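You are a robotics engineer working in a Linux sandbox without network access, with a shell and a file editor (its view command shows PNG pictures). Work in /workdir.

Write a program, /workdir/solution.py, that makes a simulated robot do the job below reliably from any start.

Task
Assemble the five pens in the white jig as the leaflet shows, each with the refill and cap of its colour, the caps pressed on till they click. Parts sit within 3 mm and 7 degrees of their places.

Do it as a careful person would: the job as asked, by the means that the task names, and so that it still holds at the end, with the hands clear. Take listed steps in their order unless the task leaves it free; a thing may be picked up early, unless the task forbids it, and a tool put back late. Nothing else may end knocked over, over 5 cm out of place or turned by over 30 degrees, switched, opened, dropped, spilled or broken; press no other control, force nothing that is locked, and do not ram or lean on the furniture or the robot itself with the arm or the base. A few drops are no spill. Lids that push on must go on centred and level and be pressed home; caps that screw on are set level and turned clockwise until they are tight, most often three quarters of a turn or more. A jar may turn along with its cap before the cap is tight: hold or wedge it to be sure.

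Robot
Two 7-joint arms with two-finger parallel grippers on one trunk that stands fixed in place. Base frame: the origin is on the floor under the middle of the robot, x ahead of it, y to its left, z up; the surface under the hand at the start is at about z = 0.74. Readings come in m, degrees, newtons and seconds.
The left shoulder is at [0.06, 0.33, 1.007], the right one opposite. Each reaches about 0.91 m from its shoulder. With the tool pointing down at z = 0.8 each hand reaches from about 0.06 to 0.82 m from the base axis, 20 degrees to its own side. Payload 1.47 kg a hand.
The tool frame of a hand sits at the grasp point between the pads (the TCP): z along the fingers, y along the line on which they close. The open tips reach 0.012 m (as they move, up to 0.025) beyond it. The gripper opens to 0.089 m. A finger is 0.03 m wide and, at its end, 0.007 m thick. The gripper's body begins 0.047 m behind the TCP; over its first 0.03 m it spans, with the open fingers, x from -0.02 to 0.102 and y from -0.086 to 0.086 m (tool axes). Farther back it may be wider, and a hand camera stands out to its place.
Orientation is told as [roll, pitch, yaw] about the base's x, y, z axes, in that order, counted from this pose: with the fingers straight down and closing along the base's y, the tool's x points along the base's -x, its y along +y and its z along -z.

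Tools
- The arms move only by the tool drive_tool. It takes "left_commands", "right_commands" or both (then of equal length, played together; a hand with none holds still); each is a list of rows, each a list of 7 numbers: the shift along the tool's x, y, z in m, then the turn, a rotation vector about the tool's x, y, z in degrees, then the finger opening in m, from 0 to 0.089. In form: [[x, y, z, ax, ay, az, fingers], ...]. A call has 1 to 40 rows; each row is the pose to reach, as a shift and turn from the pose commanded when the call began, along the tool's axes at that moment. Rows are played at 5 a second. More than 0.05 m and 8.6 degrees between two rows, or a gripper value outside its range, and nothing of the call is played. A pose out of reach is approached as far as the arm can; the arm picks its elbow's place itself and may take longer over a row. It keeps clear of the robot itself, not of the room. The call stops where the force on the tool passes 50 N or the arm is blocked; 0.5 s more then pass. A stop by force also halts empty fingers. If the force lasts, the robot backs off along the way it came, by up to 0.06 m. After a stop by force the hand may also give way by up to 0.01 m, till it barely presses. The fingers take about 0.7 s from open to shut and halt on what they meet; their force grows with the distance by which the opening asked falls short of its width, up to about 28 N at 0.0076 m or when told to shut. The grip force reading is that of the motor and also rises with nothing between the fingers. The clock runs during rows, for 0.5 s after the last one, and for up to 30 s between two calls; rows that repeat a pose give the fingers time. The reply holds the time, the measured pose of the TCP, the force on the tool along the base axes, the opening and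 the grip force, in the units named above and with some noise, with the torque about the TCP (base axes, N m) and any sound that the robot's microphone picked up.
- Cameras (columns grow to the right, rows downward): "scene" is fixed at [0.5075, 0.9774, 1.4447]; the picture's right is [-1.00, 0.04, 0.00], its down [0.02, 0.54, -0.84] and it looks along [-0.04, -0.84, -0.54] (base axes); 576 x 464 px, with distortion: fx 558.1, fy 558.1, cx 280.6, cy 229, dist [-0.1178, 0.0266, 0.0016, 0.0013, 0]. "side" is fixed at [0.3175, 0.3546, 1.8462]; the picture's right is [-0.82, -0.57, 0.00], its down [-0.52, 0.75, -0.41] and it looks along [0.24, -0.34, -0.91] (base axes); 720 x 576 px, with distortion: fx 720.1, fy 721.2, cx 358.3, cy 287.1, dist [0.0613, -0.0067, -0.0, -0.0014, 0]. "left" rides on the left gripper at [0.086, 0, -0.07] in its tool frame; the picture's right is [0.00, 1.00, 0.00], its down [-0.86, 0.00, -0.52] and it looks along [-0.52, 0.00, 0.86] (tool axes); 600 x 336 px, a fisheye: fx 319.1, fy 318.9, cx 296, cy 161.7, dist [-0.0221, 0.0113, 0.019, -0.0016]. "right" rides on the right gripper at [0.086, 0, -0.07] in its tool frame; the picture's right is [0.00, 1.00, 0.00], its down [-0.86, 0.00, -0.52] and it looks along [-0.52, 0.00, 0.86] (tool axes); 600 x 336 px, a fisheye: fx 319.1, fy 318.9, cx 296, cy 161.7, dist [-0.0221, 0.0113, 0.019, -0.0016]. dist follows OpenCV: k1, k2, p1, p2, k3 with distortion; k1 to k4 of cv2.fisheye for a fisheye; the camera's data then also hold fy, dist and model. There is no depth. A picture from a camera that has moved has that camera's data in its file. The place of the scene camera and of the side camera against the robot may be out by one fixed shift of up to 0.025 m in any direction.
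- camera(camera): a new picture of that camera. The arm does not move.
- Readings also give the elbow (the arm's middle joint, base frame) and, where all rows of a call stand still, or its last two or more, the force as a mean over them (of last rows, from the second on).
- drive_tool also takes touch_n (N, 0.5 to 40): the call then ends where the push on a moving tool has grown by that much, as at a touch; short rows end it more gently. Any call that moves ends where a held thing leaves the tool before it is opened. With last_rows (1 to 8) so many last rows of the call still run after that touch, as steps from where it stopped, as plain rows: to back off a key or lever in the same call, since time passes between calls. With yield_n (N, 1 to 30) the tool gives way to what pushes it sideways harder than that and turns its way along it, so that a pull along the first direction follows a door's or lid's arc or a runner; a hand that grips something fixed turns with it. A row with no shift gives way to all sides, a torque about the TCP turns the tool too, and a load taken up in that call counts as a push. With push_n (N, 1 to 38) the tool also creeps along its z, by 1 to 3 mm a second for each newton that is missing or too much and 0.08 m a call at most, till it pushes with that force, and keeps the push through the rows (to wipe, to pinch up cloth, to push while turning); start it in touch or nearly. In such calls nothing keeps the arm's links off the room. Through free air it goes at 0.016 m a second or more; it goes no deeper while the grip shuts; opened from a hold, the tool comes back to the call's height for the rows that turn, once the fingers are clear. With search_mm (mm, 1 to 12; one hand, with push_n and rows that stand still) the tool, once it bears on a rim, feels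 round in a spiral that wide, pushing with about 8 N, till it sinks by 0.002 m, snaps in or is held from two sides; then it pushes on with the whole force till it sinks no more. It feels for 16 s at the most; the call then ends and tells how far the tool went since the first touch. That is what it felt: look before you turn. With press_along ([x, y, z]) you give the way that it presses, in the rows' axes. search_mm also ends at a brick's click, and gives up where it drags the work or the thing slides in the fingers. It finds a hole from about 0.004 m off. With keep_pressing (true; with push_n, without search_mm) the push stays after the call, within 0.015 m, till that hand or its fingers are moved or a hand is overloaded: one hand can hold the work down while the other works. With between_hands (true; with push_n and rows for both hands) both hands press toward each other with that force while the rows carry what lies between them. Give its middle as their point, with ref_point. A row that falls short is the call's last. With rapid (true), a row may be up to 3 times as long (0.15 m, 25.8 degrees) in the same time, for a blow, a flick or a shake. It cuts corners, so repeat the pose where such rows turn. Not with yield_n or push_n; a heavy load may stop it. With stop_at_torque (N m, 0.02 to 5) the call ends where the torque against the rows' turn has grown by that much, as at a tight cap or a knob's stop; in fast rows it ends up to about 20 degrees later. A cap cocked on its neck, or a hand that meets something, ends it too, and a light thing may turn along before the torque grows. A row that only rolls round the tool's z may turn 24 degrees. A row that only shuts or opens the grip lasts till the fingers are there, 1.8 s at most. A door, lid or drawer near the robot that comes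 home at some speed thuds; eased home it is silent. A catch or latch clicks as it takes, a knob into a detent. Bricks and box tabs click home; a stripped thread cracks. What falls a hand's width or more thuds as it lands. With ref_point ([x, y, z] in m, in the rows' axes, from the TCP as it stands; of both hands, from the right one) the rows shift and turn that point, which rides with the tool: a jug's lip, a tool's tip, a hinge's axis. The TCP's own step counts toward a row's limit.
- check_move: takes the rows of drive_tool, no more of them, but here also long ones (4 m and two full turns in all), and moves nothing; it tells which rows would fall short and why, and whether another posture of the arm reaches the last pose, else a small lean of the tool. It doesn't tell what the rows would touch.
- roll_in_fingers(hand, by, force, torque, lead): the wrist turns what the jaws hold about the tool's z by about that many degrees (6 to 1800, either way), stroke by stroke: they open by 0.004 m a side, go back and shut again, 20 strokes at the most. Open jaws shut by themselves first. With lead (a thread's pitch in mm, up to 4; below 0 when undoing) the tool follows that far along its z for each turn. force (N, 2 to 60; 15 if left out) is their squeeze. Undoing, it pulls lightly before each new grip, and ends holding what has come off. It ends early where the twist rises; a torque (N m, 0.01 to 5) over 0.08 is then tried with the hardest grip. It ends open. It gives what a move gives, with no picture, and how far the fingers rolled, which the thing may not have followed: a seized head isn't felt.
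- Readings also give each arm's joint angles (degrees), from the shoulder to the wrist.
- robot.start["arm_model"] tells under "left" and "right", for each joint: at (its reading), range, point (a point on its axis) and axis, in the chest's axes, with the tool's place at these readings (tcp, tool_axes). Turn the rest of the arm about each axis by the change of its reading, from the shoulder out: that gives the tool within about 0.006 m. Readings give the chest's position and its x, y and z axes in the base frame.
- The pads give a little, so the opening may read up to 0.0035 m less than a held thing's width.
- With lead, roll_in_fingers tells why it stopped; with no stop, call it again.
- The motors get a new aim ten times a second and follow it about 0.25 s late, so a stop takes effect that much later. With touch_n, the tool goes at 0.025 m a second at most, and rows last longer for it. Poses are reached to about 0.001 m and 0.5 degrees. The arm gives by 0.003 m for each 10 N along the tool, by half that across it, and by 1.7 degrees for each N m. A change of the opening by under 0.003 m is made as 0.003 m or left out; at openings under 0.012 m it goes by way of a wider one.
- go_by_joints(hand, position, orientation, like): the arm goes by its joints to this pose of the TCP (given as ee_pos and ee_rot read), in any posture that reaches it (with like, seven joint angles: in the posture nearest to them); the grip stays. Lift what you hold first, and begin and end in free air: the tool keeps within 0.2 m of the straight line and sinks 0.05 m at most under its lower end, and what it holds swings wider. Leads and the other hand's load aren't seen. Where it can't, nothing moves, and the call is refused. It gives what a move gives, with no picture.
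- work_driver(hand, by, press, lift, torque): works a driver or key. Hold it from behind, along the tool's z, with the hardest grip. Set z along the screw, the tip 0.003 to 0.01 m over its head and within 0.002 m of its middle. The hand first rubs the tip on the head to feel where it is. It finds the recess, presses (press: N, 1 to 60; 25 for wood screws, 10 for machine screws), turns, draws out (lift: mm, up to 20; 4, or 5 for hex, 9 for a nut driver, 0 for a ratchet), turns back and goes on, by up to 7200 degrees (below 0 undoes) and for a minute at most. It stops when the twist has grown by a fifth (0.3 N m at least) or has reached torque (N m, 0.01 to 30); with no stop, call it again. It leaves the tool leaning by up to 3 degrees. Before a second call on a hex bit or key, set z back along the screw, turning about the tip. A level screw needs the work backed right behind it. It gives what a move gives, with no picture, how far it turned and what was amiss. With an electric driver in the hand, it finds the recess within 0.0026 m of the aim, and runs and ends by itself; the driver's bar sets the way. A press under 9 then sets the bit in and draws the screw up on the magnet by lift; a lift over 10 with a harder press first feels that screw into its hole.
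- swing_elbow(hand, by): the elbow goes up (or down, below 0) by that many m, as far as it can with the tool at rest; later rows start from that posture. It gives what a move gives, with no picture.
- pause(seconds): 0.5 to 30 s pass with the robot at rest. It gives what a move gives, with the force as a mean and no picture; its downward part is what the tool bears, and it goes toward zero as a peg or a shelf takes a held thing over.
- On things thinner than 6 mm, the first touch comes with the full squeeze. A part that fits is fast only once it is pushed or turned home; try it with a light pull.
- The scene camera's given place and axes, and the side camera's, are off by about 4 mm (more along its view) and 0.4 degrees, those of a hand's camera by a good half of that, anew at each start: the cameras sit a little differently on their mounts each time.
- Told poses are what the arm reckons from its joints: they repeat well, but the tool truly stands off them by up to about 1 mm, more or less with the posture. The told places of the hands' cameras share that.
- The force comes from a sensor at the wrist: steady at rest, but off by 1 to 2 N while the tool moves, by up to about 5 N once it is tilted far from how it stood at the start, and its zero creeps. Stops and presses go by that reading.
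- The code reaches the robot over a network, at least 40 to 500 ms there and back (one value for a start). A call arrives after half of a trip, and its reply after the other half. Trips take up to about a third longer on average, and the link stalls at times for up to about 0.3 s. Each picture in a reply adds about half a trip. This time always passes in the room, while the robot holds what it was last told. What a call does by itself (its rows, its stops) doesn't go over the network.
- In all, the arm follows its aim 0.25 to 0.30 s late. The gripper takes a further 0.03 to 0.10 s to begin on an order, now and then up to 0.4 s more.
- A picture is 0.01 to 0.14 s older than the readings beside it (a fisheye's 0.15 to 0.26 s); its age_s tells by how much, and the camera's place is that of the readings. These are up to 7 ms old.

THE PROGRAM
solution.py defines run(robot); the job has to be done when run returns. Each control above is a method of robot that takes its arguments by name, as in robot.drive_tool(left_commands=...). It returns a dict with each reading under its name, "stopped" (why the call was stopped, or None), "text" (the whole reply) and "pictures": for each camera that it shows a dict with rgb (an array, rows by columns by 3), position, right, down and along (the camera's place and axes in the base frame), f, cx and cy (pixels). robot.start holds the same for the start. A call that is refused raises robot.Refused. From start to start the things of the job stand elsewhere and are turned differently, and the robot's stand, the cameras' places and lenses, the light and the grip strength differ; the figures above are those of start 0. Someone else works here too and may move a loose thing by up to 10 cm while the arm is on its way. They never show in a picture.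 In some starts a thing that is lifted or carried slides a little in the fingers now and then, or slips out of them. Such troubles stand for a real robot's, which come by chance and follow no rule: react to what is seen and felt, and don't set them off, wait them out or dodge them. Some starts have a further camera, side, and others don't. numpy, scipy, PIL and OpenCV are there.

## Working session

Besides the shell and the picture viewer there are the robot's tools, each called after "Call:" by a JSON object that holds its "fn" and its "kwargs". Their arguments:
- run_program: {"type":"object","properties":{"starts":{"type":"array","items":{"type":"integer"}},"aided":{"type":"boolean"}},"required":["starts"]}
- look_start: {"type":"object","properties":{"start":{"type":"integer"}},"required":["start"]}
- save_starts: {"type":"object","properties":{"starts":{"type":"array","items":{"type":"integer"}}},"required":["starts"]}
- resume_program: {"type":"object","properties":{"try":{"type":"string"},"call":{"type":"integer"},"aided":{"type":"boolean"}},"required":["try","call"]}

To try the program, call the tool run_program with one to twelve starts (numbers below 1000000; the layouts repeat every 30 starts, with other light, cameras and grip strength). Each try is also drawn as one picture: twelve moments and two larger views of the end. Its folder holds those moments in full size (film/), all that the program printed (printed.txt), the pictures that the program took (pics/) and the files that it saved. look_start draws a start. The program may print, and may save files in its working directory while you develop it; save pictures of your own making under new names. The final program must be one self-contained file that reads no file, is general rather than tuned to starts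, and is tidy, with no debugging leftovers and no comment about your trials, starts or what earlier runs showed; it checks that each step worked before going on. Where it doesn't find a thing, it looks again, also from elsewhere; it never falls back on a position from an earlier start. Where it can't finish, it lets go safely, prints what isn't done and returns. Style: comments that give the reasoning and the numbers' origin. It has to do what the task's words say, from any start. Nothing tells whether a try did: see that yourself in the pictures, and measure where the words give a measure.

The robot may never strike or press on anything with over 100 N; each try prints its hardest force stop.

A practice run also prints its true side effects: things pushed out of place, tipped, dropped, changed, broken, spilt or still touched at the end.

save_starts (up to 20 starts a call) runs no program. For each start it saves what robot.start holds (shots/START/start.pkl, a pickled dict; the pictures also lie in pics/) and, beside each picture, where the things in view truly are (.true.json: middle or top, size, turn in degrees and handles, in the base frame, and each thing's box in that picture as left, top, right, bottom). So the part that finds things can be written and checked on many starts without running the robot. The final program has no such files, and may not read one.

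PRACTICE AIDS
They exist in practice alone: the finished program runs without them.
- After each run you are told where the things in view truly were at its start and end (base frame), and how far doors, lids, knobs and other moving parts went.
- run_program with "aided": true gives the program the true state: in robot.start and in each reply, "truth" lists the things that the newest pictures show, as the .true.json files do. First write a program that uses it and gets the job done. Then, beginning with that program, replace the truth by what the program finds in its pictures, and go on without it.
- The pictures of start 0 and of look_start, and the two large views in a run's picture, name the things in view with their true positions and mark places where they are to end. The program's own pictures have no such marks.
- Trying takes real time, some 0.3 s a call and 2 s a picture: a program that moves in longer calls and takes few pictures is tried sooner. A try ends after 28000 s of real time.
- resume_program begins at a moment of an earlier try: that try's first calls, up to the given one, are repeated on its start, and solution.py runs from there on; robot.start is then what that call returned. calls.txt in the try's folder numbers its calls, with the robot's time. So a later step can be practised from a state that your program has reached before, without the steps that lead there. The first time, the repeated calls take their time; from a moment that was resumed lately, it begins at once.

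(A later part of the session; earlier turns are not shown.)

```bash
cd /workdir; cat src/c_things.py src/d_stray.py
```

```text
# ---------------------------------------------------------------- the things
STORED, HELD, LOST, LOOSE, SET = "stored", "held", "lost", "loose", "set"
UPRIGHT = np.cos(np.radians(12))    # twice the most that a part can lean in a hole


class Part:
    """A barrel, refill, ring or cap, on an axis that points from its foot to its top."""

    def __init__(self, kind, rack, slot):
        self.kind, self.rack, self.slot = kind, rack, slot
        self.state = STORED
        self.foot, self.axis = np.zeros(3), UP
        self.tint = BRASS if kind is RING else None     # the others' colours have to be read
        self.pen = slot             # the jig's hole that it belongs to; the rings are all alike
        self.clip = None            # the heading of a cap's clip, once it is on its pen
        self.misses, self.vain = 0, []      # tries that failed, and where it seemed to lie then

    def __str__(self):
        return f"the {self.kind.name} of pen {self.pen + 1}"

    def at(self, length):
        return self.foot + np.multiply.outer(length, self.axis)

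    @property
    def top(self):
        return self.at(self.kind.length)

    @property
    def middle(self):
        return self.at(self.kind.length / 2)

    @property
    def upright(self):
        return self.axis[2] > UPRIGHT

    @property
    def bulge(self):
        """How far the part reaches above and below its axis."""
        return self.kind.width / 2 * np.linalg.norm(self.axis[:2])

    def placed(self, foot, axis=UP):
        """A copy at another place."""
        other = copy.copy(self)
        other.foot, other.axis = foot, axis
        return other

    def solids(self):
        return {(self.kind.name, self.slot, index): Cylinder(self.foot, self.axis, *section[:3])
                for index, section in enumerate(self.kind.sections)}

    def facing(self, view):
        """Across the axis: the direction to the camera, the one aside of it, and the distance."""
        sight = view.eye - self.foot
        sight = sight - (sight @ self.axis) * self.axis
        return unit(sight), np.cross(self.axis, unit(sight)), np.linalg.norm(sight)

    def outlines(self, view):
        """The two sides and the end arcs of each matt section; chrome only mirrors its surroundings."""
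        near, side, distance = self.facing(view)
        eye = (view.eye - self.foot) @ self.axis
        arc = np.linspace(-0.9, 0.9, 14)
        lines = []
        for index, (low, high, radius, paint) in enumerate(self.kind.sections):
            tint = {"own": self.tint, "brass": BRASS, "chrome": None}[paint]
            if tint is None:
                continue

            def rim(lengths, angles):
                return self.at(lengths) + radius * (np.outer(np.cos(angles), near) + np.outer(np.sin(angles), side))

            # In the shade between the fingers the colour fades, and only a dark shape is left.
            shade = tint + 0.25 * DARK
            edge = np.arccos(min(radius / distance, 0.95))
            lengths = np.linspace(low + MM, high - MM, max(int((high - low) / (2 * MM)), 6))
            pieces = [(rim(lengths, sign * edge), shade) for sign in (-1, 1)]
            for end, beyond in ((low, eye < low), (high, eye > high)):
                joined = [other for other in self.kind.sections if other.paint != paint and end in other[:2]]
                if self.kind is REFILL and not joined:      # it ends in a ball
                    out = unit(np.cross(self.top - view.eye, side))
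                    out *= np.sign(out @ self.axis)
                    ball = np.outer(np.cos(arc * 1.5), out) + np.outer(np.sin(arc * 1.5), side)
                    pieces.append((self.at(end) + radius * ball, shade))
                elif joined and paint == "brass" and self.tint is not None:     # against the barrel's colour
                    pieces.append((rim(end, arc * edge), unit(BRASS - self.tint)))
                elif beyond and not joined:                 # the end face shows, so its far side is the edge
                    pieces.append((rim(end, np.pi + arc * (np.pi - edge)), shade))
                else:
                    pieces.append((rim(end, arc * edge), shade))
            key = (self.kind.name, self.slot, index)
            lines += [Outline(view, points, self.at((low + high) / 2), way, key) for points, way in pieces]
        return lines

    def locate(self, views, modes, things, least=SEEN):
        """Fit the part to some pictures and return the share of its outline that shows.

        modes are the ways in which it may be off: pairs of likely shifts of its foot and its top.
        It keeps its place if less than the least share shows.
        """
        modes = np.array(modes)

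        def bent(values):
            foot_shift, top_shift = np.tensordot(values, modes, 1)
            return self.placed(self.foot + foot_shift, unit(self.top + top_shift - self.foot - foot_shift))

        def trace(values):
            other = bent(values)
            return [line for view in views for line in other.outlines(view)], [*things, other]

        values, support = fit(trace, np.ones(len(modes)))
        if support > least:
            found = bent(values)
            self.foot, self.axis = found.foot, found.axis
        return support

    def swaying(self, foot, top, along=0.0):
        """The modes of a part whose ends may be off to the side, and that may be off along its axis."""
        modes = [pair for way in across(self.axis) for pair in ((foot * way, 0 * way), (0 * way, top * way))]
        return modes + [(along * self.axis, along * self.axis)] * (along > 0)

    def sliding(self, spread):
        """The modes of a part that may be off on a level surface: shifted, and turned if it lies."""
        swing = spread * across(self.axis)[0]
        return shifting(spread) + [(-swing, swing)] * (not self.upright)

    def face(self, view, things):
        """The visible pixels along the coloured side that faces the camera."""
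        low, high, radius, _ = self.kind.sections[0]
        points = self.at(np.linspace(low + 3 * MM, high - 3 * MM, 40)) + radius * self.facing(view)[0]
        return view.project(points[view.sees(points, [thing for thing in things if thing is not self])])

    def find_clip(self, view):
        """The heading of a standing cap's clip if it faces the camera within 25 degrees, else None.

        It shows as a grey stripe, 17 degrees wide and 9 mm from the axis, on the cap's colour.
        """
        angles = heading(view.eye - self.foot) + np.arange(-45, 46)
        points = self.at(np.linspace(26, 46, 20) * MM)[:, None] + [9 * MM * turn(angle)[:, 0] for angle in angles]
        white = view.colours(view.project(points)).min(axis=2).mean(axis=0)
        stripe = white[15:-15] - np.maximum(white[:-30], white[30:])
        # A bare cap is darkest in its middle, so any stripe well above the grain is the clip.
        if stripe.max() < 8:
            return None
        return np.average(angles[15:-15], weights=np.maximum(stripe - stripe.max() / 2, 0))


def shifting(spread):
    """The modes of a part that may be so much aside as a whole."""
    return [(spread * way, spread * way) for way in (AHEAD, LEFT)]


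def dark_spot(view, middle, radius):
    angles = np.linspace(0, 2 * np.pi, 24, endpoint=False)
    circle = np.stack([np.cos(angles), np.sin(angles), 0 * angles], axis=1)
    return Outline(view, middle + radius * circle, middle, DARK, None)


class Jig:
    """The white block: five holes in a row along its own y, each with a colour dot in front."""

    def __init__(self, x, y, yaw):
        self.middle, self.yaw = np.array([x, y, JIG_TOP]), yaw

    def at(self, x, y, height=JIG_TOP):
        return level(self.middle + turn(self.yaw) @ [x, y, 0], height)

    def hole(self, pen):
        return self.at(0, (2 - pen) * PITCH)

    def dot(self, pen):
        return self.at(-DOT_OFFSET, (2 - pen) * PITCH)

    def spots(self):
        return np.array([place(pen) for place in (self.hole, self.dot) for pen in range(PENS)])

    def moved(self, x, y, yaw):
        return Jig(self.middle[0] + x, self.middle[1] + y, self.yaw + yaw)

    def solids(self):
        return {"jig": Block(self.at(-6 * MM, 0), self.yaw, (60 * MM, 210 * MM)),
                "tabs": Block(self.at(-6 * MM, 0, TABLE + 5 * MM), self.yaw, (24 * MM, 254 * MM))}

    def behind(self, points):
        """How far these lie behind the row of holes."""
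        return (points - self.middle) @ turn(self.yaw)[:, 0]

    def find_leaflet(self, view):
        """How far behind the holes the leaflet begins: there its shadow gives way to white paper."""
        points, colours, seen = view.plan(TABLE, self.at(0.17, 0), 0.1, 2 * MM)
        grey = cv2.blur(colours.mean(axis=2), (3, 1))
        edge = (grey[3:] > 1.12 * grey[:-3]) & seen[3:] & seen[:-3]
        return np.sort([*self.behind(points[:-3][edge]), *[0.25] * 20])[19]     # 20 cells are more than grain

    def outlines(self, view, filled=()):
        return ([dark_spot(view, self.dot(pen), DOT_RADIUS) for pen in range(PENS)]
                + [dark_spot(view, self.hole(pen), HOLE_RADIUS) for pen in range(PENS) if pen not in filled])

    @staticmethod
    def find(view):
        """Look for the pattern of ten dark spots anywhere on the table."""
        points, colours, seen = view.plan(JIG_TOP, (0.6, 0.0), 0.4, 2 * MM)
        grey = cv2.GaussianBlur(colours.min(axis=2), (0, 0), 1.0)
        ground = cv2.morphologyEx(grey, cv2.MORPH_CLOSE, cv2.getStructuringElement(cv2.MORPH_ELLIPSE, (11, 11)))
        spotted = np.minimum(1 - grey / (ground + 1), 0.3) * seen
        spots = Jig(0, 0, 0).spots()[:, :2]
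        for guess in sweep(points, spotted, spots, spots + [0, PITCH / 2], np.arange(-30, 31, 3), 3):
            jig = Jig(*guess)
            values, support = fit(lambda values: (jig.moved(*values).outlines(view), ()), [2 * MM, 2 * MM, 2])
            jig = jig.moved(*values)
            # With a spot out of sight, the pattern could sit one hole off.
            ends = [Edges(jig.outlines(view)[pen::PENS]).support() for pen in (0, PENS - 1)]
            if min(support, *ends) > SEEN and view.shows(view.project(jig.spots())).all():
                return jig
        return None


class Rack:
    """A dark block with two rows of five parts, in holes or on pegs. Its own x runs along the rows."""

    def __init__(self, kinds, top):
        self.kinds, self.name = kinds, f"the rack of the {kinds[0].name}s"
        self.middle, self.yaw, self.found = np.array([0.0, 0.0, top]), 0.0, False
        self.parts = [Part(kind, self, slot) for kind in kinds for slot in range(PENS)]

    @property
    def stored(self):
        return [part for part in self.parts if part.state == STORED]

    @property
    def pose(self):
        return np.array([*self.middle[:2], self.yaw])

    def home(self, part):
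        """Where the foot of this part stands in the rack."""
        return level(self.middle + turn(self.yaw) @ [(part.slot - 2) * PITCH, part.kind.side, 0], part.kind.stored)

    def put(self, x, y, yaw):
        self.middle, self.yaw, self.found = np.array([x, y, self.middle[2]]), yaw, True
        for part in self.stored:
            part.foot, part.axis = self.home(part), UP
        return self

    def placed(self, x, y, yaw):
        """A copy at another place."""
        other = copy.copy(self)
        other.parts = [copy.copy(part) for part in self.parts]
        return other.put(x, y, yaw)

    def solids(self):
        pegs = {(self.name, part.kind.name, part.slot): Cylinder(level(self.home(part), self.middle[2]), UP,
                                                                 0, 18 * MM, 4.5 * MM)
                for part in self.parts if part.kind in (RING, CAP)}
        return {self.name: Block(self.middle, self.yaw, RACK_SIZE), **pegs}

    def outlines(self, view):
        """The block's silhouette: its lower edge on the sides that face the camera, else its upper edge."""
        lines = []
        for quarter in range(4):
            out, along, _ = turn(self.yaw + 90 * quarter).T
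            depth, width = RACK_SIZE[quarter % 2], RACK_SIZE[1 - quarter % 2]
            points = self.middle + out * depth / 2 + np.outer(np.linspace(-0.45, 0.45, 30), along * width)
            if (view.eye - self.middle) @ out > depth / 2:
                points[:, 2] = TABLE
            lines.append(Outline(view, points, self.middle, DARK, self.name))
        for part in self.parts:
            if part.state == STORED and part.kind is REFILL:                # it leans, so only its lower half counts
                lines += [side._replace(points=side.points[:len(side.points) // 2]) for side in part.outlines(view)[:2]]
            elif part.state == STORED:
                lines += part.outlines(view)
            elif part.state == SET and part.kind in (BARREL, REFILL):       # these leave a hole
                lines.append(dark_spot(view, level(self.home(part), self.middle[2]), part.kind.width / 2 + 0.6 * MM))
        return lines

    def match(self, views, guess, spread, things):
        """The pose near a guess that fits the pictures best, and the share of the outlines found."""
        def trace(values):
            other = self.placed(*(guess + values))
            return [line for view in views for line in other.outlines(view)], [*things, other, *other.stored]

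        values, support = fit(trace, spread)
        return guess + values, support

    def follow(self, views, things):
        """Check that the rack still stands where it was, and refine its place."""
        pose, support = self.match(views, self.pose, [2 * MM, 2 * MM, 1], things)
        if support > SEEN:
            self.put(*pose)
        return support > SEEN

    def find(self, view, things):
        """Look for a dark rectangle of the rack's size with its parts on it, anywhere in the picture."""
        points, colours, seen = view.plan((self.middle[2] + TABLE) / 2, view.position, 0.45, 4 * MM)
        grey = colours.mean(axis=2)
        table = np.percentile(grey[seen], 70)
        dark = np.clip((0.7 - grey / table) / 0.15, -1, 1) * seen       # the racks are half as bright
        grid = np.mgrid[-0.14:0.141:0.008, -0.084:0.085:0.008].reshape(2, -1).T
        beyond = (np.abs(grid) - np.array(RACK_SIZE) / 2).max(axis=1)
        matches = []
        for guess in sweep(points, dark, grid[beyond < 0], grid[beyond > 4 * MM], np.arange(-75, 76, 5), 3):
            pose, _ = self.match([view], np.array(guess), [8 * MM, 8 * MM, 4], things)
            pose, support = self.match([view], pose, [2 * MM, 2 * MM, 1], things)
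            homes = np.array([self.placed(*pose).home(part) for part in self.parts])
            taken = any(solid.distance(level(pose, TABLE)[None]) < 0 for solid in solids_of(things).values())
            if view.shows(view.project(homes)).mean() > 0.5 and not taken:
                matches.append((support, *pose))
        if not matches or max(matches)[0] < SEEN:
            return False
        self.put(*max(matches)[1:])
        return True


# ---------------------------------------------------------------- a part that has fallen
VOXEL = 2.5 * MM                    # under half the refill's width
ROLL = 0.17                         # a search covers this much to each side


def colour_cloud(views, likes, things, around):
    """A grid of cells over the table, high where the views agree that the sought colour is there."""
    corner = level(around - ROLL, TABLE + VOXEL / 2)
    shape = (int(2 * ROLL / VOXEL),) * 2 + (int(0.17 / VOXEL),)
    cells = corner + VOXEL * np.indices(shape, np.float32).reshape(3, -1).T
    votes = np.array([view.lookup(like, view.project(cells)) for view, like in zip(views, likes)])
    index = np.flatnonzero((votes > 0.5).sum(axis=0) >= 2)
    for solid in solids_of(things).values():
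        index = index[solid.distance(cells[index]) > MM]
    seen = np.array([view.sees(cells[index], things) for view in views])
    pro, contra = (votes[:, index] * seen).sum(axis=0), ((1 - votes[:, index]) * seen).sum(axis=0)
    cloud = np.zeros(len(cells))
    # One view alone tells no depth, and a free view of bare table outweighs two in favour.
    cloud[index] = ramp(pro - 2 * contra, 1, 3)
    return corner, cloud.reshape(shape)


def cloud_guesses(part, corner, cloud, count):
    """The best few copies of the part that lie with their coloured section in the cloud."""
    low, high, radius, _ = part.kind.sections[0]
    along = np.linspace(low - high, high - low, 40) / 2
    angles = 2.4 * np.arange(40)    # a spiral under the surface; the ring is hollow
    ring = radius - 1.5 * MM if part.kind is RING else radius / 2
    random = np.random.default_rng(0)

    def best(middles, axes):
        first, second = across(axes)
        points = middles[:, None] + np.stack([along, ring * np.cos(angles), ring * np.sin(angles)], axis=1) @ \
            np.stack([axes, first, second], axis=1)
        cells = np.round((points - corner) / VOXEL).astype(int)
        inside = ((cells >= 0) & (cells < cloud.shape)).all(axis=-1)
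        score = (cloud[tuple(np.moveaxis(cells * inside[..., None], -1, 0))] * inside).sum(axis=1)
        # Views from above leave the cloud too tall; the part is at its bottom.
        row = (score * (1 - 4 * (middles[:, 2] - TABLE))).argmax()
        return middles[row], axes[row]

    for _ in range(count):
        cells = np.argwhere(cloud > 0)
        if len(cells) < 8:
            return
        starts = corner + VOXEL * random.choice(cells, 30000)
        middle, axis = best(starts + random.normal(size=starts.shape) * 2 * MM, unit(random.normal(size=starts.shape)))
        for width in (1.0, 0.4, 0.2):
            shifts, swings = width * random.normal(size=(2, 3000, 3))
            middle, axis = best(middle + 4 * MM * shifts, unit(axis + 0.15 * swings))
        guess = part.placed(middle - (low + high) / 2 * axis, axis)
        yield guess
        used = Cylinder(guess.foot, axis, low, high, radius).distance(corner + VOXEL * cells) < 2 * VOXEL
        cloud[tuple(cells[used].T)] = 0


def glitter(part, views, things):
    """How much the place of the part's chrome end stands out from the ground just beyond it."""
    low, high, radius, _ = part.kind.sections[-1]
    outward = 1 if low > 0 else -1
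    contrasts = []
    for view in views:
        _, side, _ = part.facing(view)
        lengths, offsets = np.meshgrid(np.linspace(low, high, 8)[2:][::outward] - (outward < 0) * (high - low) / 3.5,
                                       np.linspace(-0.7, 0.7, 5) * radius)
        points = part.at(lengths.ravel()) + np.outer(offsets.ravel(), side)
        seen = view.sees(points, things)
        if seen.mean() > 0.7:
            grey = view.colours(view.project(points[seen])).min(axis=1)
            contrasts.append(np.ptp(grey) / (grey.mean() + 25))
    return np.mean(contrasts) if contrasts else 0.0


def dimness(part, views, things):
    """The part's brightness as a share of the ground's beside it: on its worse side, in the best view."""
    shares = [1.0]
    for view in views:
        sides = [Edges([side], things) for side in part.outlines(view)[:2]]
        if all(len(side.pixels) >= 8 for side in sides):
            inner, outer = ([np.median(view.colours(side.pixels + reach * side.normals).mean(axis=1))
                             for side in sides] for reach in (-2, 3))
            shares.append(np.divide(inner, outer).max())
    return min(shares)


def reversed_part(part):
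    """The part end for end, with its coloured section in the same place."""
    low, high = part.kind.sections[0][:2]
    return part.placed(part.at(low + high), -part.axis)


def rested(part, things):
    """The ways in which a part like this one stands or lies level on the block or table beneath it."""
    kind, middle = part.kind, part.middle
    ground = max([TABLE] + [solid.middle[2] for solid in solids_of(things).values() if isinstance(solid, Block)
                            and solid.middle[2] < middle[2] and solid.distance(level(middle, TABLE)[None]) < 0])
    axis = unit(level(part.axis, 0))
    standing = part.placed(level(middle, ground))
    lying = part.placed(level(middle, ground + kind.width / 2) - kind.length / 2 * axis, axis)
    return [standing, lying] if kind in (RING, CAP) else [standing if part.axis[2] > 0.7 else lying]


def find_strays(part, views, things, around, likely, least):
    """Copies of the part where these views show it with at least this merit, the best first.

    likely are copies at places that may hide most of it.
    """
    likes = [view.likeness(part.tint) for view in views]

    def fitted(guess, modes, handicap=0.0):
        """Fit a guess coarsely, then finely. Its merit is the shares of its outline and of its colour that show."""
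        guess.locate(views, modes, things, least=0)
        support = guess.locate(views, 0.4 * np.array(modes), things, least=0)
        faces = [view.lookup(like, guess.face(view, things)) for view, like in zip(views, likes)]
        well_seen = sum(len(face) >= 8 for face in faces) >= 2
        # On its worse side black has under 0.6 of the ground's brightness, a shadow along a wall over 0.7.
        if part.tint is DARK and not guess.upright and dimness(guess, views, things) > 0.62:
            handicap += 0.3
        return support * np.concatenate(faces).mean() - handicap if well_seen else 0.0, guess

    def best_way(guess):
        """Views from above tell height least well; so resting level is the first thought."""
        ways = [fitted(flat, flat.sliding(2.5 * MM) + [(5 * MM * flat.axis,) * 2] * (not flat.upright))
                for flat in rested(guess, things)]
        return max(*ways, fitted(guess, guess.swaying(3 * MM, 3 * MM, 5 * MM), 0.1), key=lambda way: way[0])

    known = solids_of(thing for thing in things if isinstance(thing, Part) and thing.kind is not REFILL).values()
    found = [fitted(guess, guess.swaying(MM, 2 * MM, MM)) for guess in likely]
    for guess in cloud_guesses(part, *colour_cloud(views, likes, things, around), 4):
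        if part.kind is RING:       # its ends are alike
            merit, stray = best_way(guess if guess.axis[2] > 0 else reversed_part(guess))
        else:
            ways = [best_way(way) for way in (reversed_part(guess), guess)]
            by_chrome = part.kind is not BARREL     # its brass neck tells its ends apart
            merit, stray = max(ways, key=lambda way: way[0] + by_chrome * glitter(way[1], views, things))
        if all(solid.distance(stray.middle[None]) > 0 for solid in known):  # else the fit has slid onto another part
            found.append((merit, stray))
            if merit > 0.8:
                break
    return [stray for merit, stray in sorted(found, key=lambda way: -way[0]) if merit > least]
```

```bash
cd /workdir; cat src/e_hand.py src/f_cell.py
```

```text
# ---------------------------------------------------------------- the hands
SHOULDER = np.array([0.06, 0.33, 1.007])            # the left one; the right one lies opposite
PARK = np.array([0.36, 0.40, 1.06])                 # where its hand waits, clear of the other arm
READY = np.array([0.50, 0.15, 1.06])                # here the upper arm stands upright, far from any wall
WINDING = 165                                       # the last joint may go this far each way; it ends at 175 degrees
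# From the arm model: the wrist's centre lies 0.247 m behind the TCP and 0.076 m
# toward the shoulder, and the stretched arm holds it 0.649 m from the shoulder.
WRIST_BACK, WRIST_ASIDE, REACH = 0.247, 0.076, 0.632
CAMERA = np.array([0.086, 0, -0.07])                # in the tool frame
STEEP = 35                          # a tool that leans more than this brings the wrist near to straight
CLEAR = TABLE + 0.195               # with the TCP this high the fingertips pass 25 mm over a finished pen
OVERHEAD = TABLE + 0.24             # and here a part may swing in the fingers, too


@functools.lru_cache
def hand_points(opening):
    """Points on the hull of a hand, in the tool frame. The space between the fingers counts as filled."""
    half = opening / 2 / MM
    # Each piece is a run of cross sections in mm: (least x, greatest x, half width in y, z).
    pads = (-15, 15, half + 7, 24.8), (-15, 15, half + 7, -15)
    fingers = (-9, 9, half + 13, 12.5), (-9, 9, half + 13, -14), (-13, 13, half + 53, -39)
    body = (-22, 22, 55, -47), (-55, 40, 50, -85), (-55, 45, 45, -220)
    camera = (70, 104, 18, -55), (35, 104, 18, -100)
    points = []
    for piece, step in ((pads, 5), (fingers, 6), (body, 10), (camera, 8)):
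        def spaced(first, last):
            return np.linspace(first, last, int(np.abs(np.subtract(last, first)).max() / step) + 2)

        for low, high, side, z in np.vstack([spaced(*pair) for pair in zip(piece, piece[1:])]):
            points += [(x, y, z) for x in spaced(low, high) for y in spaced(-side, side)
                       if x in (low, high) or abs(y) == side or z == piece[0][3]]
    return np.array(points) * MM


def room(pose, opening, solids):
    """The hand's distance from each of some solids in this pose."""
    points = pose.position + hand_points(opening) @ pose.axes.T
    return np.array([solid.distance(points).min() for solid in solids])


def lowest(pose):
    """The height of the hand's lowest point in this pose."""
    return (pose.position + hand_points(0) @ pose.axes.T)[:, 2].min()


def between(start, stops, step):
    """Poses on straight lines through some stops, close enough to be rows of one call."""
    path = []
    for stop in stops:
        swing = np.hypot(stop.pitch - start.pitch, stop.yaw - start.yaw)
        count = int(max(np.linalg.norm(stop.position - start.position) / step, swing / 7.5)) + 1
        path += [Pose(*(a + share * (b - a) for a, b in zip(start, stop))) for share in np.arange(1, count + 1) / count]
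        start = stop
    return path


class Link:
    """The calls to the robot, with its latest readings."""

    def __init__(self, robot):
        self.robot, self.reading = robot, robot.start
        self.clicks = 0

    def call(self, control, **arguments):
        try:
            self.reading = getattr(self.robot, control)(**arguments)
        except self.robot.Refused as refusal:
            raise Trouble(f"{control} was refused: {refusal}") from refusal
        self.clicks += "snap" in str(self.reading.get("heard"))
        return self.reading["stopped"]

    def picture(self, camera):
        return self.robot.camera(camera=camera)["pictures"][camera]


class Hand:
    """One arm with its gripper and camera."""

    def __init__(self, link, name):
        self.link, self.name = link, name
        self.side = 1 if name == "left" else -1
        self.shoulder = SHOULDER * [1, self.side, 1]
        self.asked, self.yaw, self.parked = WIDE, 0.0, False
        self.held = None
        self.mount, self.gain = np.zeros(6), None
        self.offset = np.zeros(3)   # the two arms' reckonings differ by a millimetre or two

    # ---- readings

    def read(self, what):
        return self.link.reading[f"{self.name}_{what}"]

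    @property
    def position(self):
        return self.read("ee_pos") + self.offset

    @property
    def axes(self):
        return tool_axes(*self.read("ee_rot"))

    @property
    def pose(self):
        roll, pitch, yaw = self.read("ee_rot")
        return Pose(self.position, pitch, self.yaw + wrap(yaw - self.yaw))

    @property
    def opening(self):
        return self.read("opening")

    @property
    def load(self):
        """The force with which the work pushes the tool up."""
        return self.read("contact_force")[2]

    @property
    def askew(self):
        """Whether the upper arm has rolled so far that the shoulder's joints may run into their ends."""
        return abs(self.read("joint angles")[2]) > 80

    def look(self):
        view = View(self.link.picture(self.name), self)
        if self.gain is None:       # the grey table fills most of a first, wide view
            self.gain = view.gain = 110 / np.median(view.raw[view.free > 0], axis=0)
        return view

    # ---- what the arm can do

    def bearing(self, point):
        return heading(point - self.shoulder)

    def facing(self, point, twist, pitch=0):
        """A pose at this point, or as near as the arm reaches, with its yaw counted from the arm's bearing."""
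        return self.within_reach(Pose(point, pitch, self.bearing(point) + twist))

    def stretch(self, pose):
        """How far the wrist's centre lies from the shoulder in this pose."""
        along = pose.axes[:, 2]
        way = pose.position - WRIST_BACK * along - self.shoulder
        return np.linalg.norm(way - WRIST_ASIDE * unit(way - (way @ along) * along))

    def within_reach(self, pose):
        """The pose, drawn toward the shoulder as far as need be."""
        inward = unit(level(self.shoulder - pose.position, 0))
        while self.stretch(pose) > REACH + 10 * MM:
            pose = pose.at(pose.position + 2 * MM * inward)
        return pose

    def unwound(self, pose):
        """The pose, turned back as far as the last joint needs it."""
        middle = self.bearing(pose.position) - 180
        return pose._replace(yaw=np.clip(pose.yaw, middle - WINDING, middle + WINDING))

    def strain(self, pose, lift):
        """How awkward a pose is for the arm, which has to rise from it by so much."""
        beyond = self.stretch(pose.at(pose.position + lift * UP)) - REACH
        # The last joint is in its middle at a twist of -180 degrees. Past its ends the elbow has to swing.
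        twist = pose.yaw - self.bearing(pose.position)
        wound = abs(twist + 180) - WINDING
        # Leaning far and straight outward, the tool would come in line with the forearm.
        in_line = abs(pose.pitch) > STEEP and abs(wrap(twist + 180 * (pose.pitch > 0))) < 20
        if beyond > 10 * MM or wound > 20 or in_line:
            return np.inf
        return max(beyond, 0) / MM * 5 + max(wound, 0) * 0.3 + abs(twist + 18) * 0.02

    # ---- moving

    def drive(self, rows, **guards):
        rows = [[float(value) for value in (*row, self.asked)] for row in rows]
        stopped = self.link.call("drive_tool", **{f"{self.name}_commands": rows}, **guards)
        self.yaw, self.parked = self.pose.yaw, False
        if self.held and self.opening < self.held.kind.width / 2:
            part, self.held = self.held, None
            part.foot = self.position
            raise Trouble(f"{part} has slipped out of the fingers")
        return stopped

    def row(self, pose):
        """The row that leads from the present pose to this one."""
        return [*self.axes.T @ (pose.position - self.position),
                *Rotation.from_matrix(self.axes.T @ pose.axes).as_rotvec(degrees=True)]

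    def follow(self, stops, step=40 * MM, **guards):
        """Go through these poses. Returns why it stopped, if it did."""
        path = between(self.pose, stops, step)
        # A row is a turn from the call's start, so one call has to stay under half a turn.
        batch = 22 if np.ptp([pose.yaw for pose in path]) > 150 else 32
        for start in range(0, len(path), batch):
            rows = [self.row(pose) for pose in path[start:start + batch]]
            rows += [rows[-1]] * 2  # the arm follows late, and the pictures later still
            # The first row also makes up for a lag or a roll, and may be too long for one.
            count = int(max(np.linalg.norm(rows[0][:3]) / 0.048, np.linalg.norm(rows[0][3:]) / 8.4)) + 1
            rows[:1] = np.linspace(np.zeros(6), rows[0], count + 1)[1:]
            stopped = self.drive(rows[:40], **guards)
            if stopped:
                return stopped
        return None

    def miss(self, goal):
        """How far the tool is off a pose, in units of the arm's accuracy of 1 mm and 0.5 degrees."""
        row = self.row(goal)
        return max(np.linalg.norm(row[:3]) / MM, np.linalg.norm(row[3:]) / 0.5)

    def go(self, goal, via=(), step=40 * MM):
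        """Move through free air, and check the arrival."""
        stopped = self.follow([*via, goal], step)
        for _ in range(2):
            if not stopped and self.miss(goal) > 2:
                stopped = self.follow([goal], step)
        if stopped or self.miss(goal) > 6:
            raise Trouble(f"the {self.name} hand did not reach {goal.position.round(3)}: {stopped}")

    def rise(self, height, step=20 * MM):
        """Straight up as far as the arm reaches, if the TCP is lower."""
        if self.position[2] < height - 2 * MM:
            path = between(self.pose, [self.pose.at_height(height)], step - 3 * MM)
            self.follow([self.within_reach(pose) for pose in path], 45 * MM)

    def travel(self, goal, height=CLEAR, via=(), opening=None):
        """Up to this height, across by way of some poses, and down to the goal."""
        if self.parked or self.askew and not self.held:
            self.straighten(READY)
        steep = max(abs(self.pose.pitch), abs(goal.pitch)) > STEEP
        height = max(height, OVERHEAD * steep)
        self.rise(height)
        self.asked = opening if opening is not None else self.asked
        high = [pose.at_height(max(height, pose.position[2])) for pose in (self.pose, *map(self.unwound, via), goal)]
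        if steep:                   # turning upright keeps the wrist bent the same way all along
            high = [pose._replace(pitch=0) for pose in high] + high[-1:]
        self.go(goal, [self.within_reach(pose) for pose in high[1 - steep:]], 30 * MM if self.held else 40 * MM)

    def grip(self, opening):
        self.held, self.asked = None, opening
        self.drive([[0] * 6])

    def straighten(self, place):
        """Go by the joints to a place high up, with the elbow up and the last joint wound as the plans expect."""
        self.rise(1.0)
        place = place * [1, self.side, 1]
        bearing = float(self.bearing(place))
        joints = [-self.side * bearing, -20, 0, 125, 0, 80, self.side * 155]
        stopped = self.link.call("go_by_joints", hand=self.name, position=place.tolist(),
                                 orientation=[0, 0, bearing - 25], like=joints)
        if stopped:
            raise Trouble(f"the {self.name} arm was {stopped}")
        self.yaw, self.parked = bearing - 25, False

    def park(self):
        """Get out of the other hand's way."""
        if not self.parked:
            if self.askew:          # on the direct way the elbow would sweep far out
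                self.straighten(READY)
            self.straighten(PARK)
            self.parked = True


# ---------------------------------------------------------------- finding things
CLOSE = 55 * MM                     # with the TCP this far above a part, the camera still takes in all of it


class Cell:
    """The work place and what is known of it."""

    def __init__(self, robot):
        self.link = Link(robot)
        self.left, self.right = self.hands = Hand(self.link, "left"), Hand(self.link, "right")
        self.racks = {self.right: Rack((RING, CAP), TABLE + 14 * MM),
                      self.left: Rack((BARREL, REFILL), TABLE + 36 * MM)}
        self.parts = [part for rack in self.racks.values() for part in rack.parts]
        self.jig = self.leaflet = None

    def things(self, without=None):
        """All whose place is known, but for one rack and what stands in it."""
        racks = [rack for rack in self.racks.values() if rack.found and rack is not without]
        return [self.jig, *racks, *(part for rack in racks for part in rack.stored),
                *(part for part in self.parts if part.state in (LOOSE, SET))]

    def obstacles(self, point, part=None):
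        """The solids near a point, but for the part to be gripped and what stands in line with the point."""
        def counts(solid):
            if isinstance(solid, Cylinder) and solid.axis[2] > UPRIGHT:
                if np.linalg.norm((solid.foot + (solid.low + solid.high) / 2 * solid.axis - point)[:2]) < 8 * MM:
                    return False
            return solid.distance(level(point, TABLE)[None])[0] < 0.2

        # The leaflet leans back by 30 degrees. Its ends are not known, but no part lies under it.
        edge = self.jig.at(max(self.leaflet, self.jig.behind(point) + 0.02), 0, TABLE)
        leaflet = Cylinder(edge, turn(self.jig.yaw) @ [-0.866, 0, 0.5], -1, 0, 1)
        return [leaflet, *filter(counts, solids_of(thing for thing in self.things() if thing is not part).values())]

    def in_pen(self, kind, pen):
        return next((part for part in self.parts if (part.state, part.kind, part.pen) == (SET, kind, pen)), None)

    def seat(self, part):
        return level(self.jig.hole(part.pen), part.kind.seated)

    def use(self, hand):
        """Only one hand is over the work at a time."""
        for other in self.hands:
            if other is not hand:
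                other.park()
        return hand

    def nearest(self, point):
        """The hand at work, unless the other one is clearly nearer."""
        return self.use(min(self.hands, key=lambda hand: np.linalg.norm(point - hand.shoulder) + 0.02 * hand.parked))

    # ---- at the start

    def search(self, hand, find, places, what):
        """Look down on the table from one place after the other until find(view) gives something."""
        for place in places:
            pose = self.use(hand).facing(np.array(place), -10)
            hand.travel(pose._replace(yaw=min(pose.yaw, 0)), OVERHEAD, opening=WIDE)
            found = find(hand.look())
            if found:
                return found
        raise Trouble(f"{what} is nowhere to be seen")

    def calibrate(self, hand, twist):
        """Find the jig, then the camera's true place on the hand from views of it all round.

        Returns the colours of the dots.
        """
        places = [(x, hand.side * y, 1.02) for x in (0.53, 0.62, 0.43) for y in (0.04, -0.08, 0.16)]
        jig = self.search(hand, Jig.find, places, "the jig")
        inward = unit(level(hand.shoulder - jig.middle, 0))
        low = hand.facing(level(jig.middle, 0.92) + 0.02 * inward, twist).position
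        # Turns on the spot show the tool's axis; height and lean tell shift from tilt.
        poses = [hand.facing(low, twist - swing) for swing in (0, 45, 90)]
        poses += [hand.facing(low + 0.09 * UP + 0.03 * inward, twist - 20),
                  hand.facing(low - 0.03 * UP, twist, -25), hand.facing(low - 0.03 * UP, twist)]
        views = []
        for pose in poses:
            hand.go(pose)
            views.append(hand.look())
        # The told mount is a few mm out, so the jig is first fitted to each view by itself.
        seen = [jig.moved(*fit(lambda values: (jig.moved(*values).outlines(view), ()), [4 * MM, 4 * MM, 1])[0])
                for view in views]
        mount, jig = self.adjust(views, seen)

        def trace(values):
            moved = jig.moved(*values[6:])
            return [line for view in views for line in moved.outlines(view.mounted(mount + values[:6]))], ()

        values, support = fit(trace, [2 * MM] * 3 + [0.3] * 3 + [2 * MM] * 2 + [0.5], search=False)
        if support < 0.7:
            raise Trouble(f"the {hand.name} camera's views of the jig do not agree")
        hand.mount, jig = mount + values[:6], jig.moved(*values[6:])
        self.jig = self.jig or jig
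        hand.offset = hand.offset + self.jig.middle - jig.middle
        self.leaflet = jig.find_leaflet(views[3].mounted(hand.mount))
        view = views[0].mounted(hand.mount)
        white = np.array([jig.dot(pen) + PITCH / 2 * LEFT for pen in range(1, PENS)])
        hand.gain = view.gain = 150 / np.median(view.lookup(view.raw, view.project(white)), axis=0)
        return view.colours(view.project(jig.spots()[PENS:]))

    @staticmethod
    def adjust(views, seen):
        """The mount and the one jig that explain where the jig appeared in each view."""
        def misfit(values):
            points = seen[0].moved(*values[6:]).spots()
            return np.concatenate([(view.mounted(values[:6]).project(points) - view.project(jig.spots())).ravel()
                                   for view, jig in zip(views, seen)] + [values / spread])

        spread = np.array([3 * MM] * 3 + [0.3] * 3 + [5 * MM] * 2 + [1])
        values = least_squares(misfit, np.zeros(9), x_scale=spread, loss="soft_l1").x
        return values[:6], seen[0].moved(*values[6:])

    def find_rack(self, hand, twist=-10):
        """Search for this hand's rack, at its last known place first. Returns a close view of it."""
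        rack = self.racks[hand]
        things = self.things(without=rack)
        places = [(x, hand.side * y, 1.04) for y in (0.22, 0.34, 0.10) for x in (0.50, 0.62, 0.38)]
        if rack.found:
            places.insert(0, level(rack.middle - 0.06 * AHEAD, 1.04))
        self.search(hand, lambda view: rack.find(view, things), places, rack.name)
        # Seen from aside of the rows, the parts do not hide each other.
        yaw = min(rack.yaw - 35, hand.bearing(rack.middle)) + twist
        hand.go(hand.within_reach(Pose(level(rack.middle, 0.96) - 0.02 * turn(yaw)[:, 0], 0, yaw)))
        view = hand.look()
        if not (rack.follow([view], things) or rack.find(view, things)):
            raise Trouble(f"{rack.name} is lost again")
        return view

    def read_colours(self, rack, view, dots):
        """Give each barrel, refill and cap the pen whose dot has its colour."""
        for kind in rack.kinds:
            if kind is RING:
                continue
            parts = [part for part in rack.parts if part.kind is kind]
            paints = [view.colours(part.face(view, self.things())) for part in parts]
            unlike = np.array([np.linalg.norm(chroma(np.median(paint, axis=0)) - chroma(dots), axis=1)
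                               if len(paint) > 3 else np.ones(PENS) for paint in paints])
            pens = linear_sum_assignment(unlike)[1]
            # Four clear colours also settle the fifth.
            if np.sum(unlike[range(PENS), pens] < np.sort(unlike)[:, 1]) < PENS - 1:
                raise Trouble(f"the colours of the {kind.name}s are unclear")
            for part, pen in zip(parts, pens):
                colour = chroma(dots[pen])
                part.pen, part.tint = pen, unit(colour) if np.linalg.norm(colour) > 0.15 else DARK

    def survey(self, hand):
        """Calibrate a hand and get to know its rack; from other sides if that fails."""
        for twist in (-8, -25, -45):
            try:
                dots = self.calibrate(hand, twist)
                return self.read_colours(self.racks[hand], self.find_rack(hand, twist), dots)
            except Trouble as trouble:
                print(f"Looking again: {trouble}.")
        raise Trouble(f"the {hand.name} hand cannot make out the kit")

    # ---- during the work

    def look_down(self, hand, place, height, twist):
        """A view of a place, with the open hand over it at this height or as low as there is room."""
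        solids = self.obstacles(place)
        poses = (hand.facing(level(place, height + lift), twist) for lift in np.arange(0, 0.3, 5 * MM))
        hand.travel(next(pose for pose in poses if room(pose, WIDE, solids).min() > 12 * MM), opening=WIDE)
        return hand.look()

    def orbit(self, place, height):
        """Views from four sides, by turning the hand on the spot."""
        hand, twists = self.nearest(place), [-20, -110, -200, -290]
        return [self.look_down(hand, place, height, twist)
                for twist in (twists[::-1] if hand.yaw - hand.bearing(place) < -150 else twists)]

    def close_views(self, part):
        return self.orbit(part.middle, max(part.foot[2], part.top[2]) + CLOSE)

    def sightings(self, part):
        """Copies of a part wherever it is seen: first where it last was, then all round the jig."""
        others = [self.jig.at(x, y) for x in (-0.16, 0.02) for y in (0, 0.2, -0.2)]
        for place in [part.foot, *sorted(others, key=lambda other: np.linalg.norm(other - part.foot))]:
            views = self.orbit(place, OVERHEAD)
            for hand, rack in self.racks.items():
                near = np.linalg.norm((rack.middle - place)[:2]) < ROLL
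                if near and not rack.follow(views, self.things(without=rack)):
                    self.find_rack(hand)
            likely = [part.placed(foot) for foot in (part.rack.home(part), self.seat(part))]
            for guess in find_strays(part, views, self.things(), place, likely, SEEN / 2)[:2]:
                yield from find_strays(part, self.close_views(guess), self.things(), guess.middle, likely, SEEN)[:1]

    def seek(self, part):
        """Find a part whose place is in doubt. Returns whether that worked."""
        best = None
        for found in self.sightings(part):
            # What has been tried twice in vain may be an illusion, and counts only if nothing else shows.
            if sum(np.linalg.norm(found.middle - place) < 10 * MM for place in part.vain) < 2:
                best = found
                break
            best = best or found
        else:
            part.vain = []
        if best:
            at_home = best.upright and np.linalg.norm(best.top - part.placed(part.rack.home(part)).top) < 5 * MM
            part.foot, part.axis, part.state = best.foot, best.axis, STORED if at_home else LOOSE
        return best is not None

    def jig_shift(self, view, things):
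        """How far the jig appears from its place in a view; the arm's reckoning varies with its posture."""
        filled = [pen for pen in range(PENS) if self.in_pen(BARREL, pen)]
        values, support = fit(lambda values: (self.jig.moved(*values, 0).outlines(view, filled), things), [MM, MM])
        return np.append(values, 0) * (support > SEEN)

    def sight_pen(self, view, pen, held=()):
        """Measure the hole of an open pen and what stands in it. Returns the hole's middle and whether all was seen."""
        things = [*self.things(), *held]
        hole = self.jig.hole(pen) + self.jig_shift(view, things)
        barrel, refill, ring = (self.in_pen(kind, pen) for kind in (BARREL, REFILL, RING))
        supports = []
        if barrel:                  # it rocks in its hole
            top, barrel.foot = barrel.top, level(hole, BARREL.seated)
            if ring:                # it hides most of the barrel, and rides on it with 1 mm of play
                supports.append(ring.locate([view], shifting(1.5 * MM), things))
                barrel.axis = unit(ring.foot - barrel.foot)
                barrel.locate([view], barrel.swaying(0.5 * MM, 0.7 * MM), things)
            else:
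                barrel.axis = unit(top - barrel.foot)
                supports.append(barrel.locate([view], barrel.swaying(0.7 * MM, 1.5 * MM), things))
        if refill:                  # it leans on the neck
            refill.foot, refill.axis = barrel.at(REFILL.seated - BARREL.seated), barrel.axis
            supports.append(refill.locate([view], refill.swaying(0.7 * MM, 3 * MM), things))
        return hole, min(supports, default=1) > SEEN

    def sight_lean(self, views, cap):
        """Measure the lean of a capped pen against the jig's dots. Returns whether the cap was seen."""
        for view in views:
            view.eye = view.eye - self.jig_shift(view, self.things())
        cap.foot, cap.axis = self.seat(cap), UP
        modes = [[np.radians(1) * (end[2] - PIVOT) * way for end in (cap.foot, cap.top)] for way in (AHEAD, LEFT)]
        return cap.locate(views, modes, self.things()) > SEEN

    def look_from(self, hand, part, side):
        """A close view of a standing part, with the camera at this heading from it."""
        def amiss(twist):
            pose = hand.facing(part.top + CLOSE * UP, twist)
            return abs(wrap(heading(pose.position + pose.axes @ CAMERA - part.top) - side))

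        return self.look_down(hand, part.middle, part.top[2] + CLOSE, min(range(-180 - WINDING, WINDING - 180, 2), key=amiss))

    def sight_cap(self, cap):
        """Measure a cap on its pen: the clip from its own side, the lean from there and from across."""
        hand, side = self.nearest(cap.top), cap.clip
        for _ in range(16):
            view = self.look_from(hand, cap, side)
            clip = cap.find_clip(view) if self.sight_lean([view], cap) else None
            if clip is not None and abs(wrap(clip - side)) < 12:
                if self.sight_lean([view, self.look_from(hand, cap, side + 60)], cap):
                    cap.clip = cap.find_clip(view) or clip
                    return
            side = side + 35 if clip is None else clip
        raise Trouble(f"the clip of {cap} is not seen")
```

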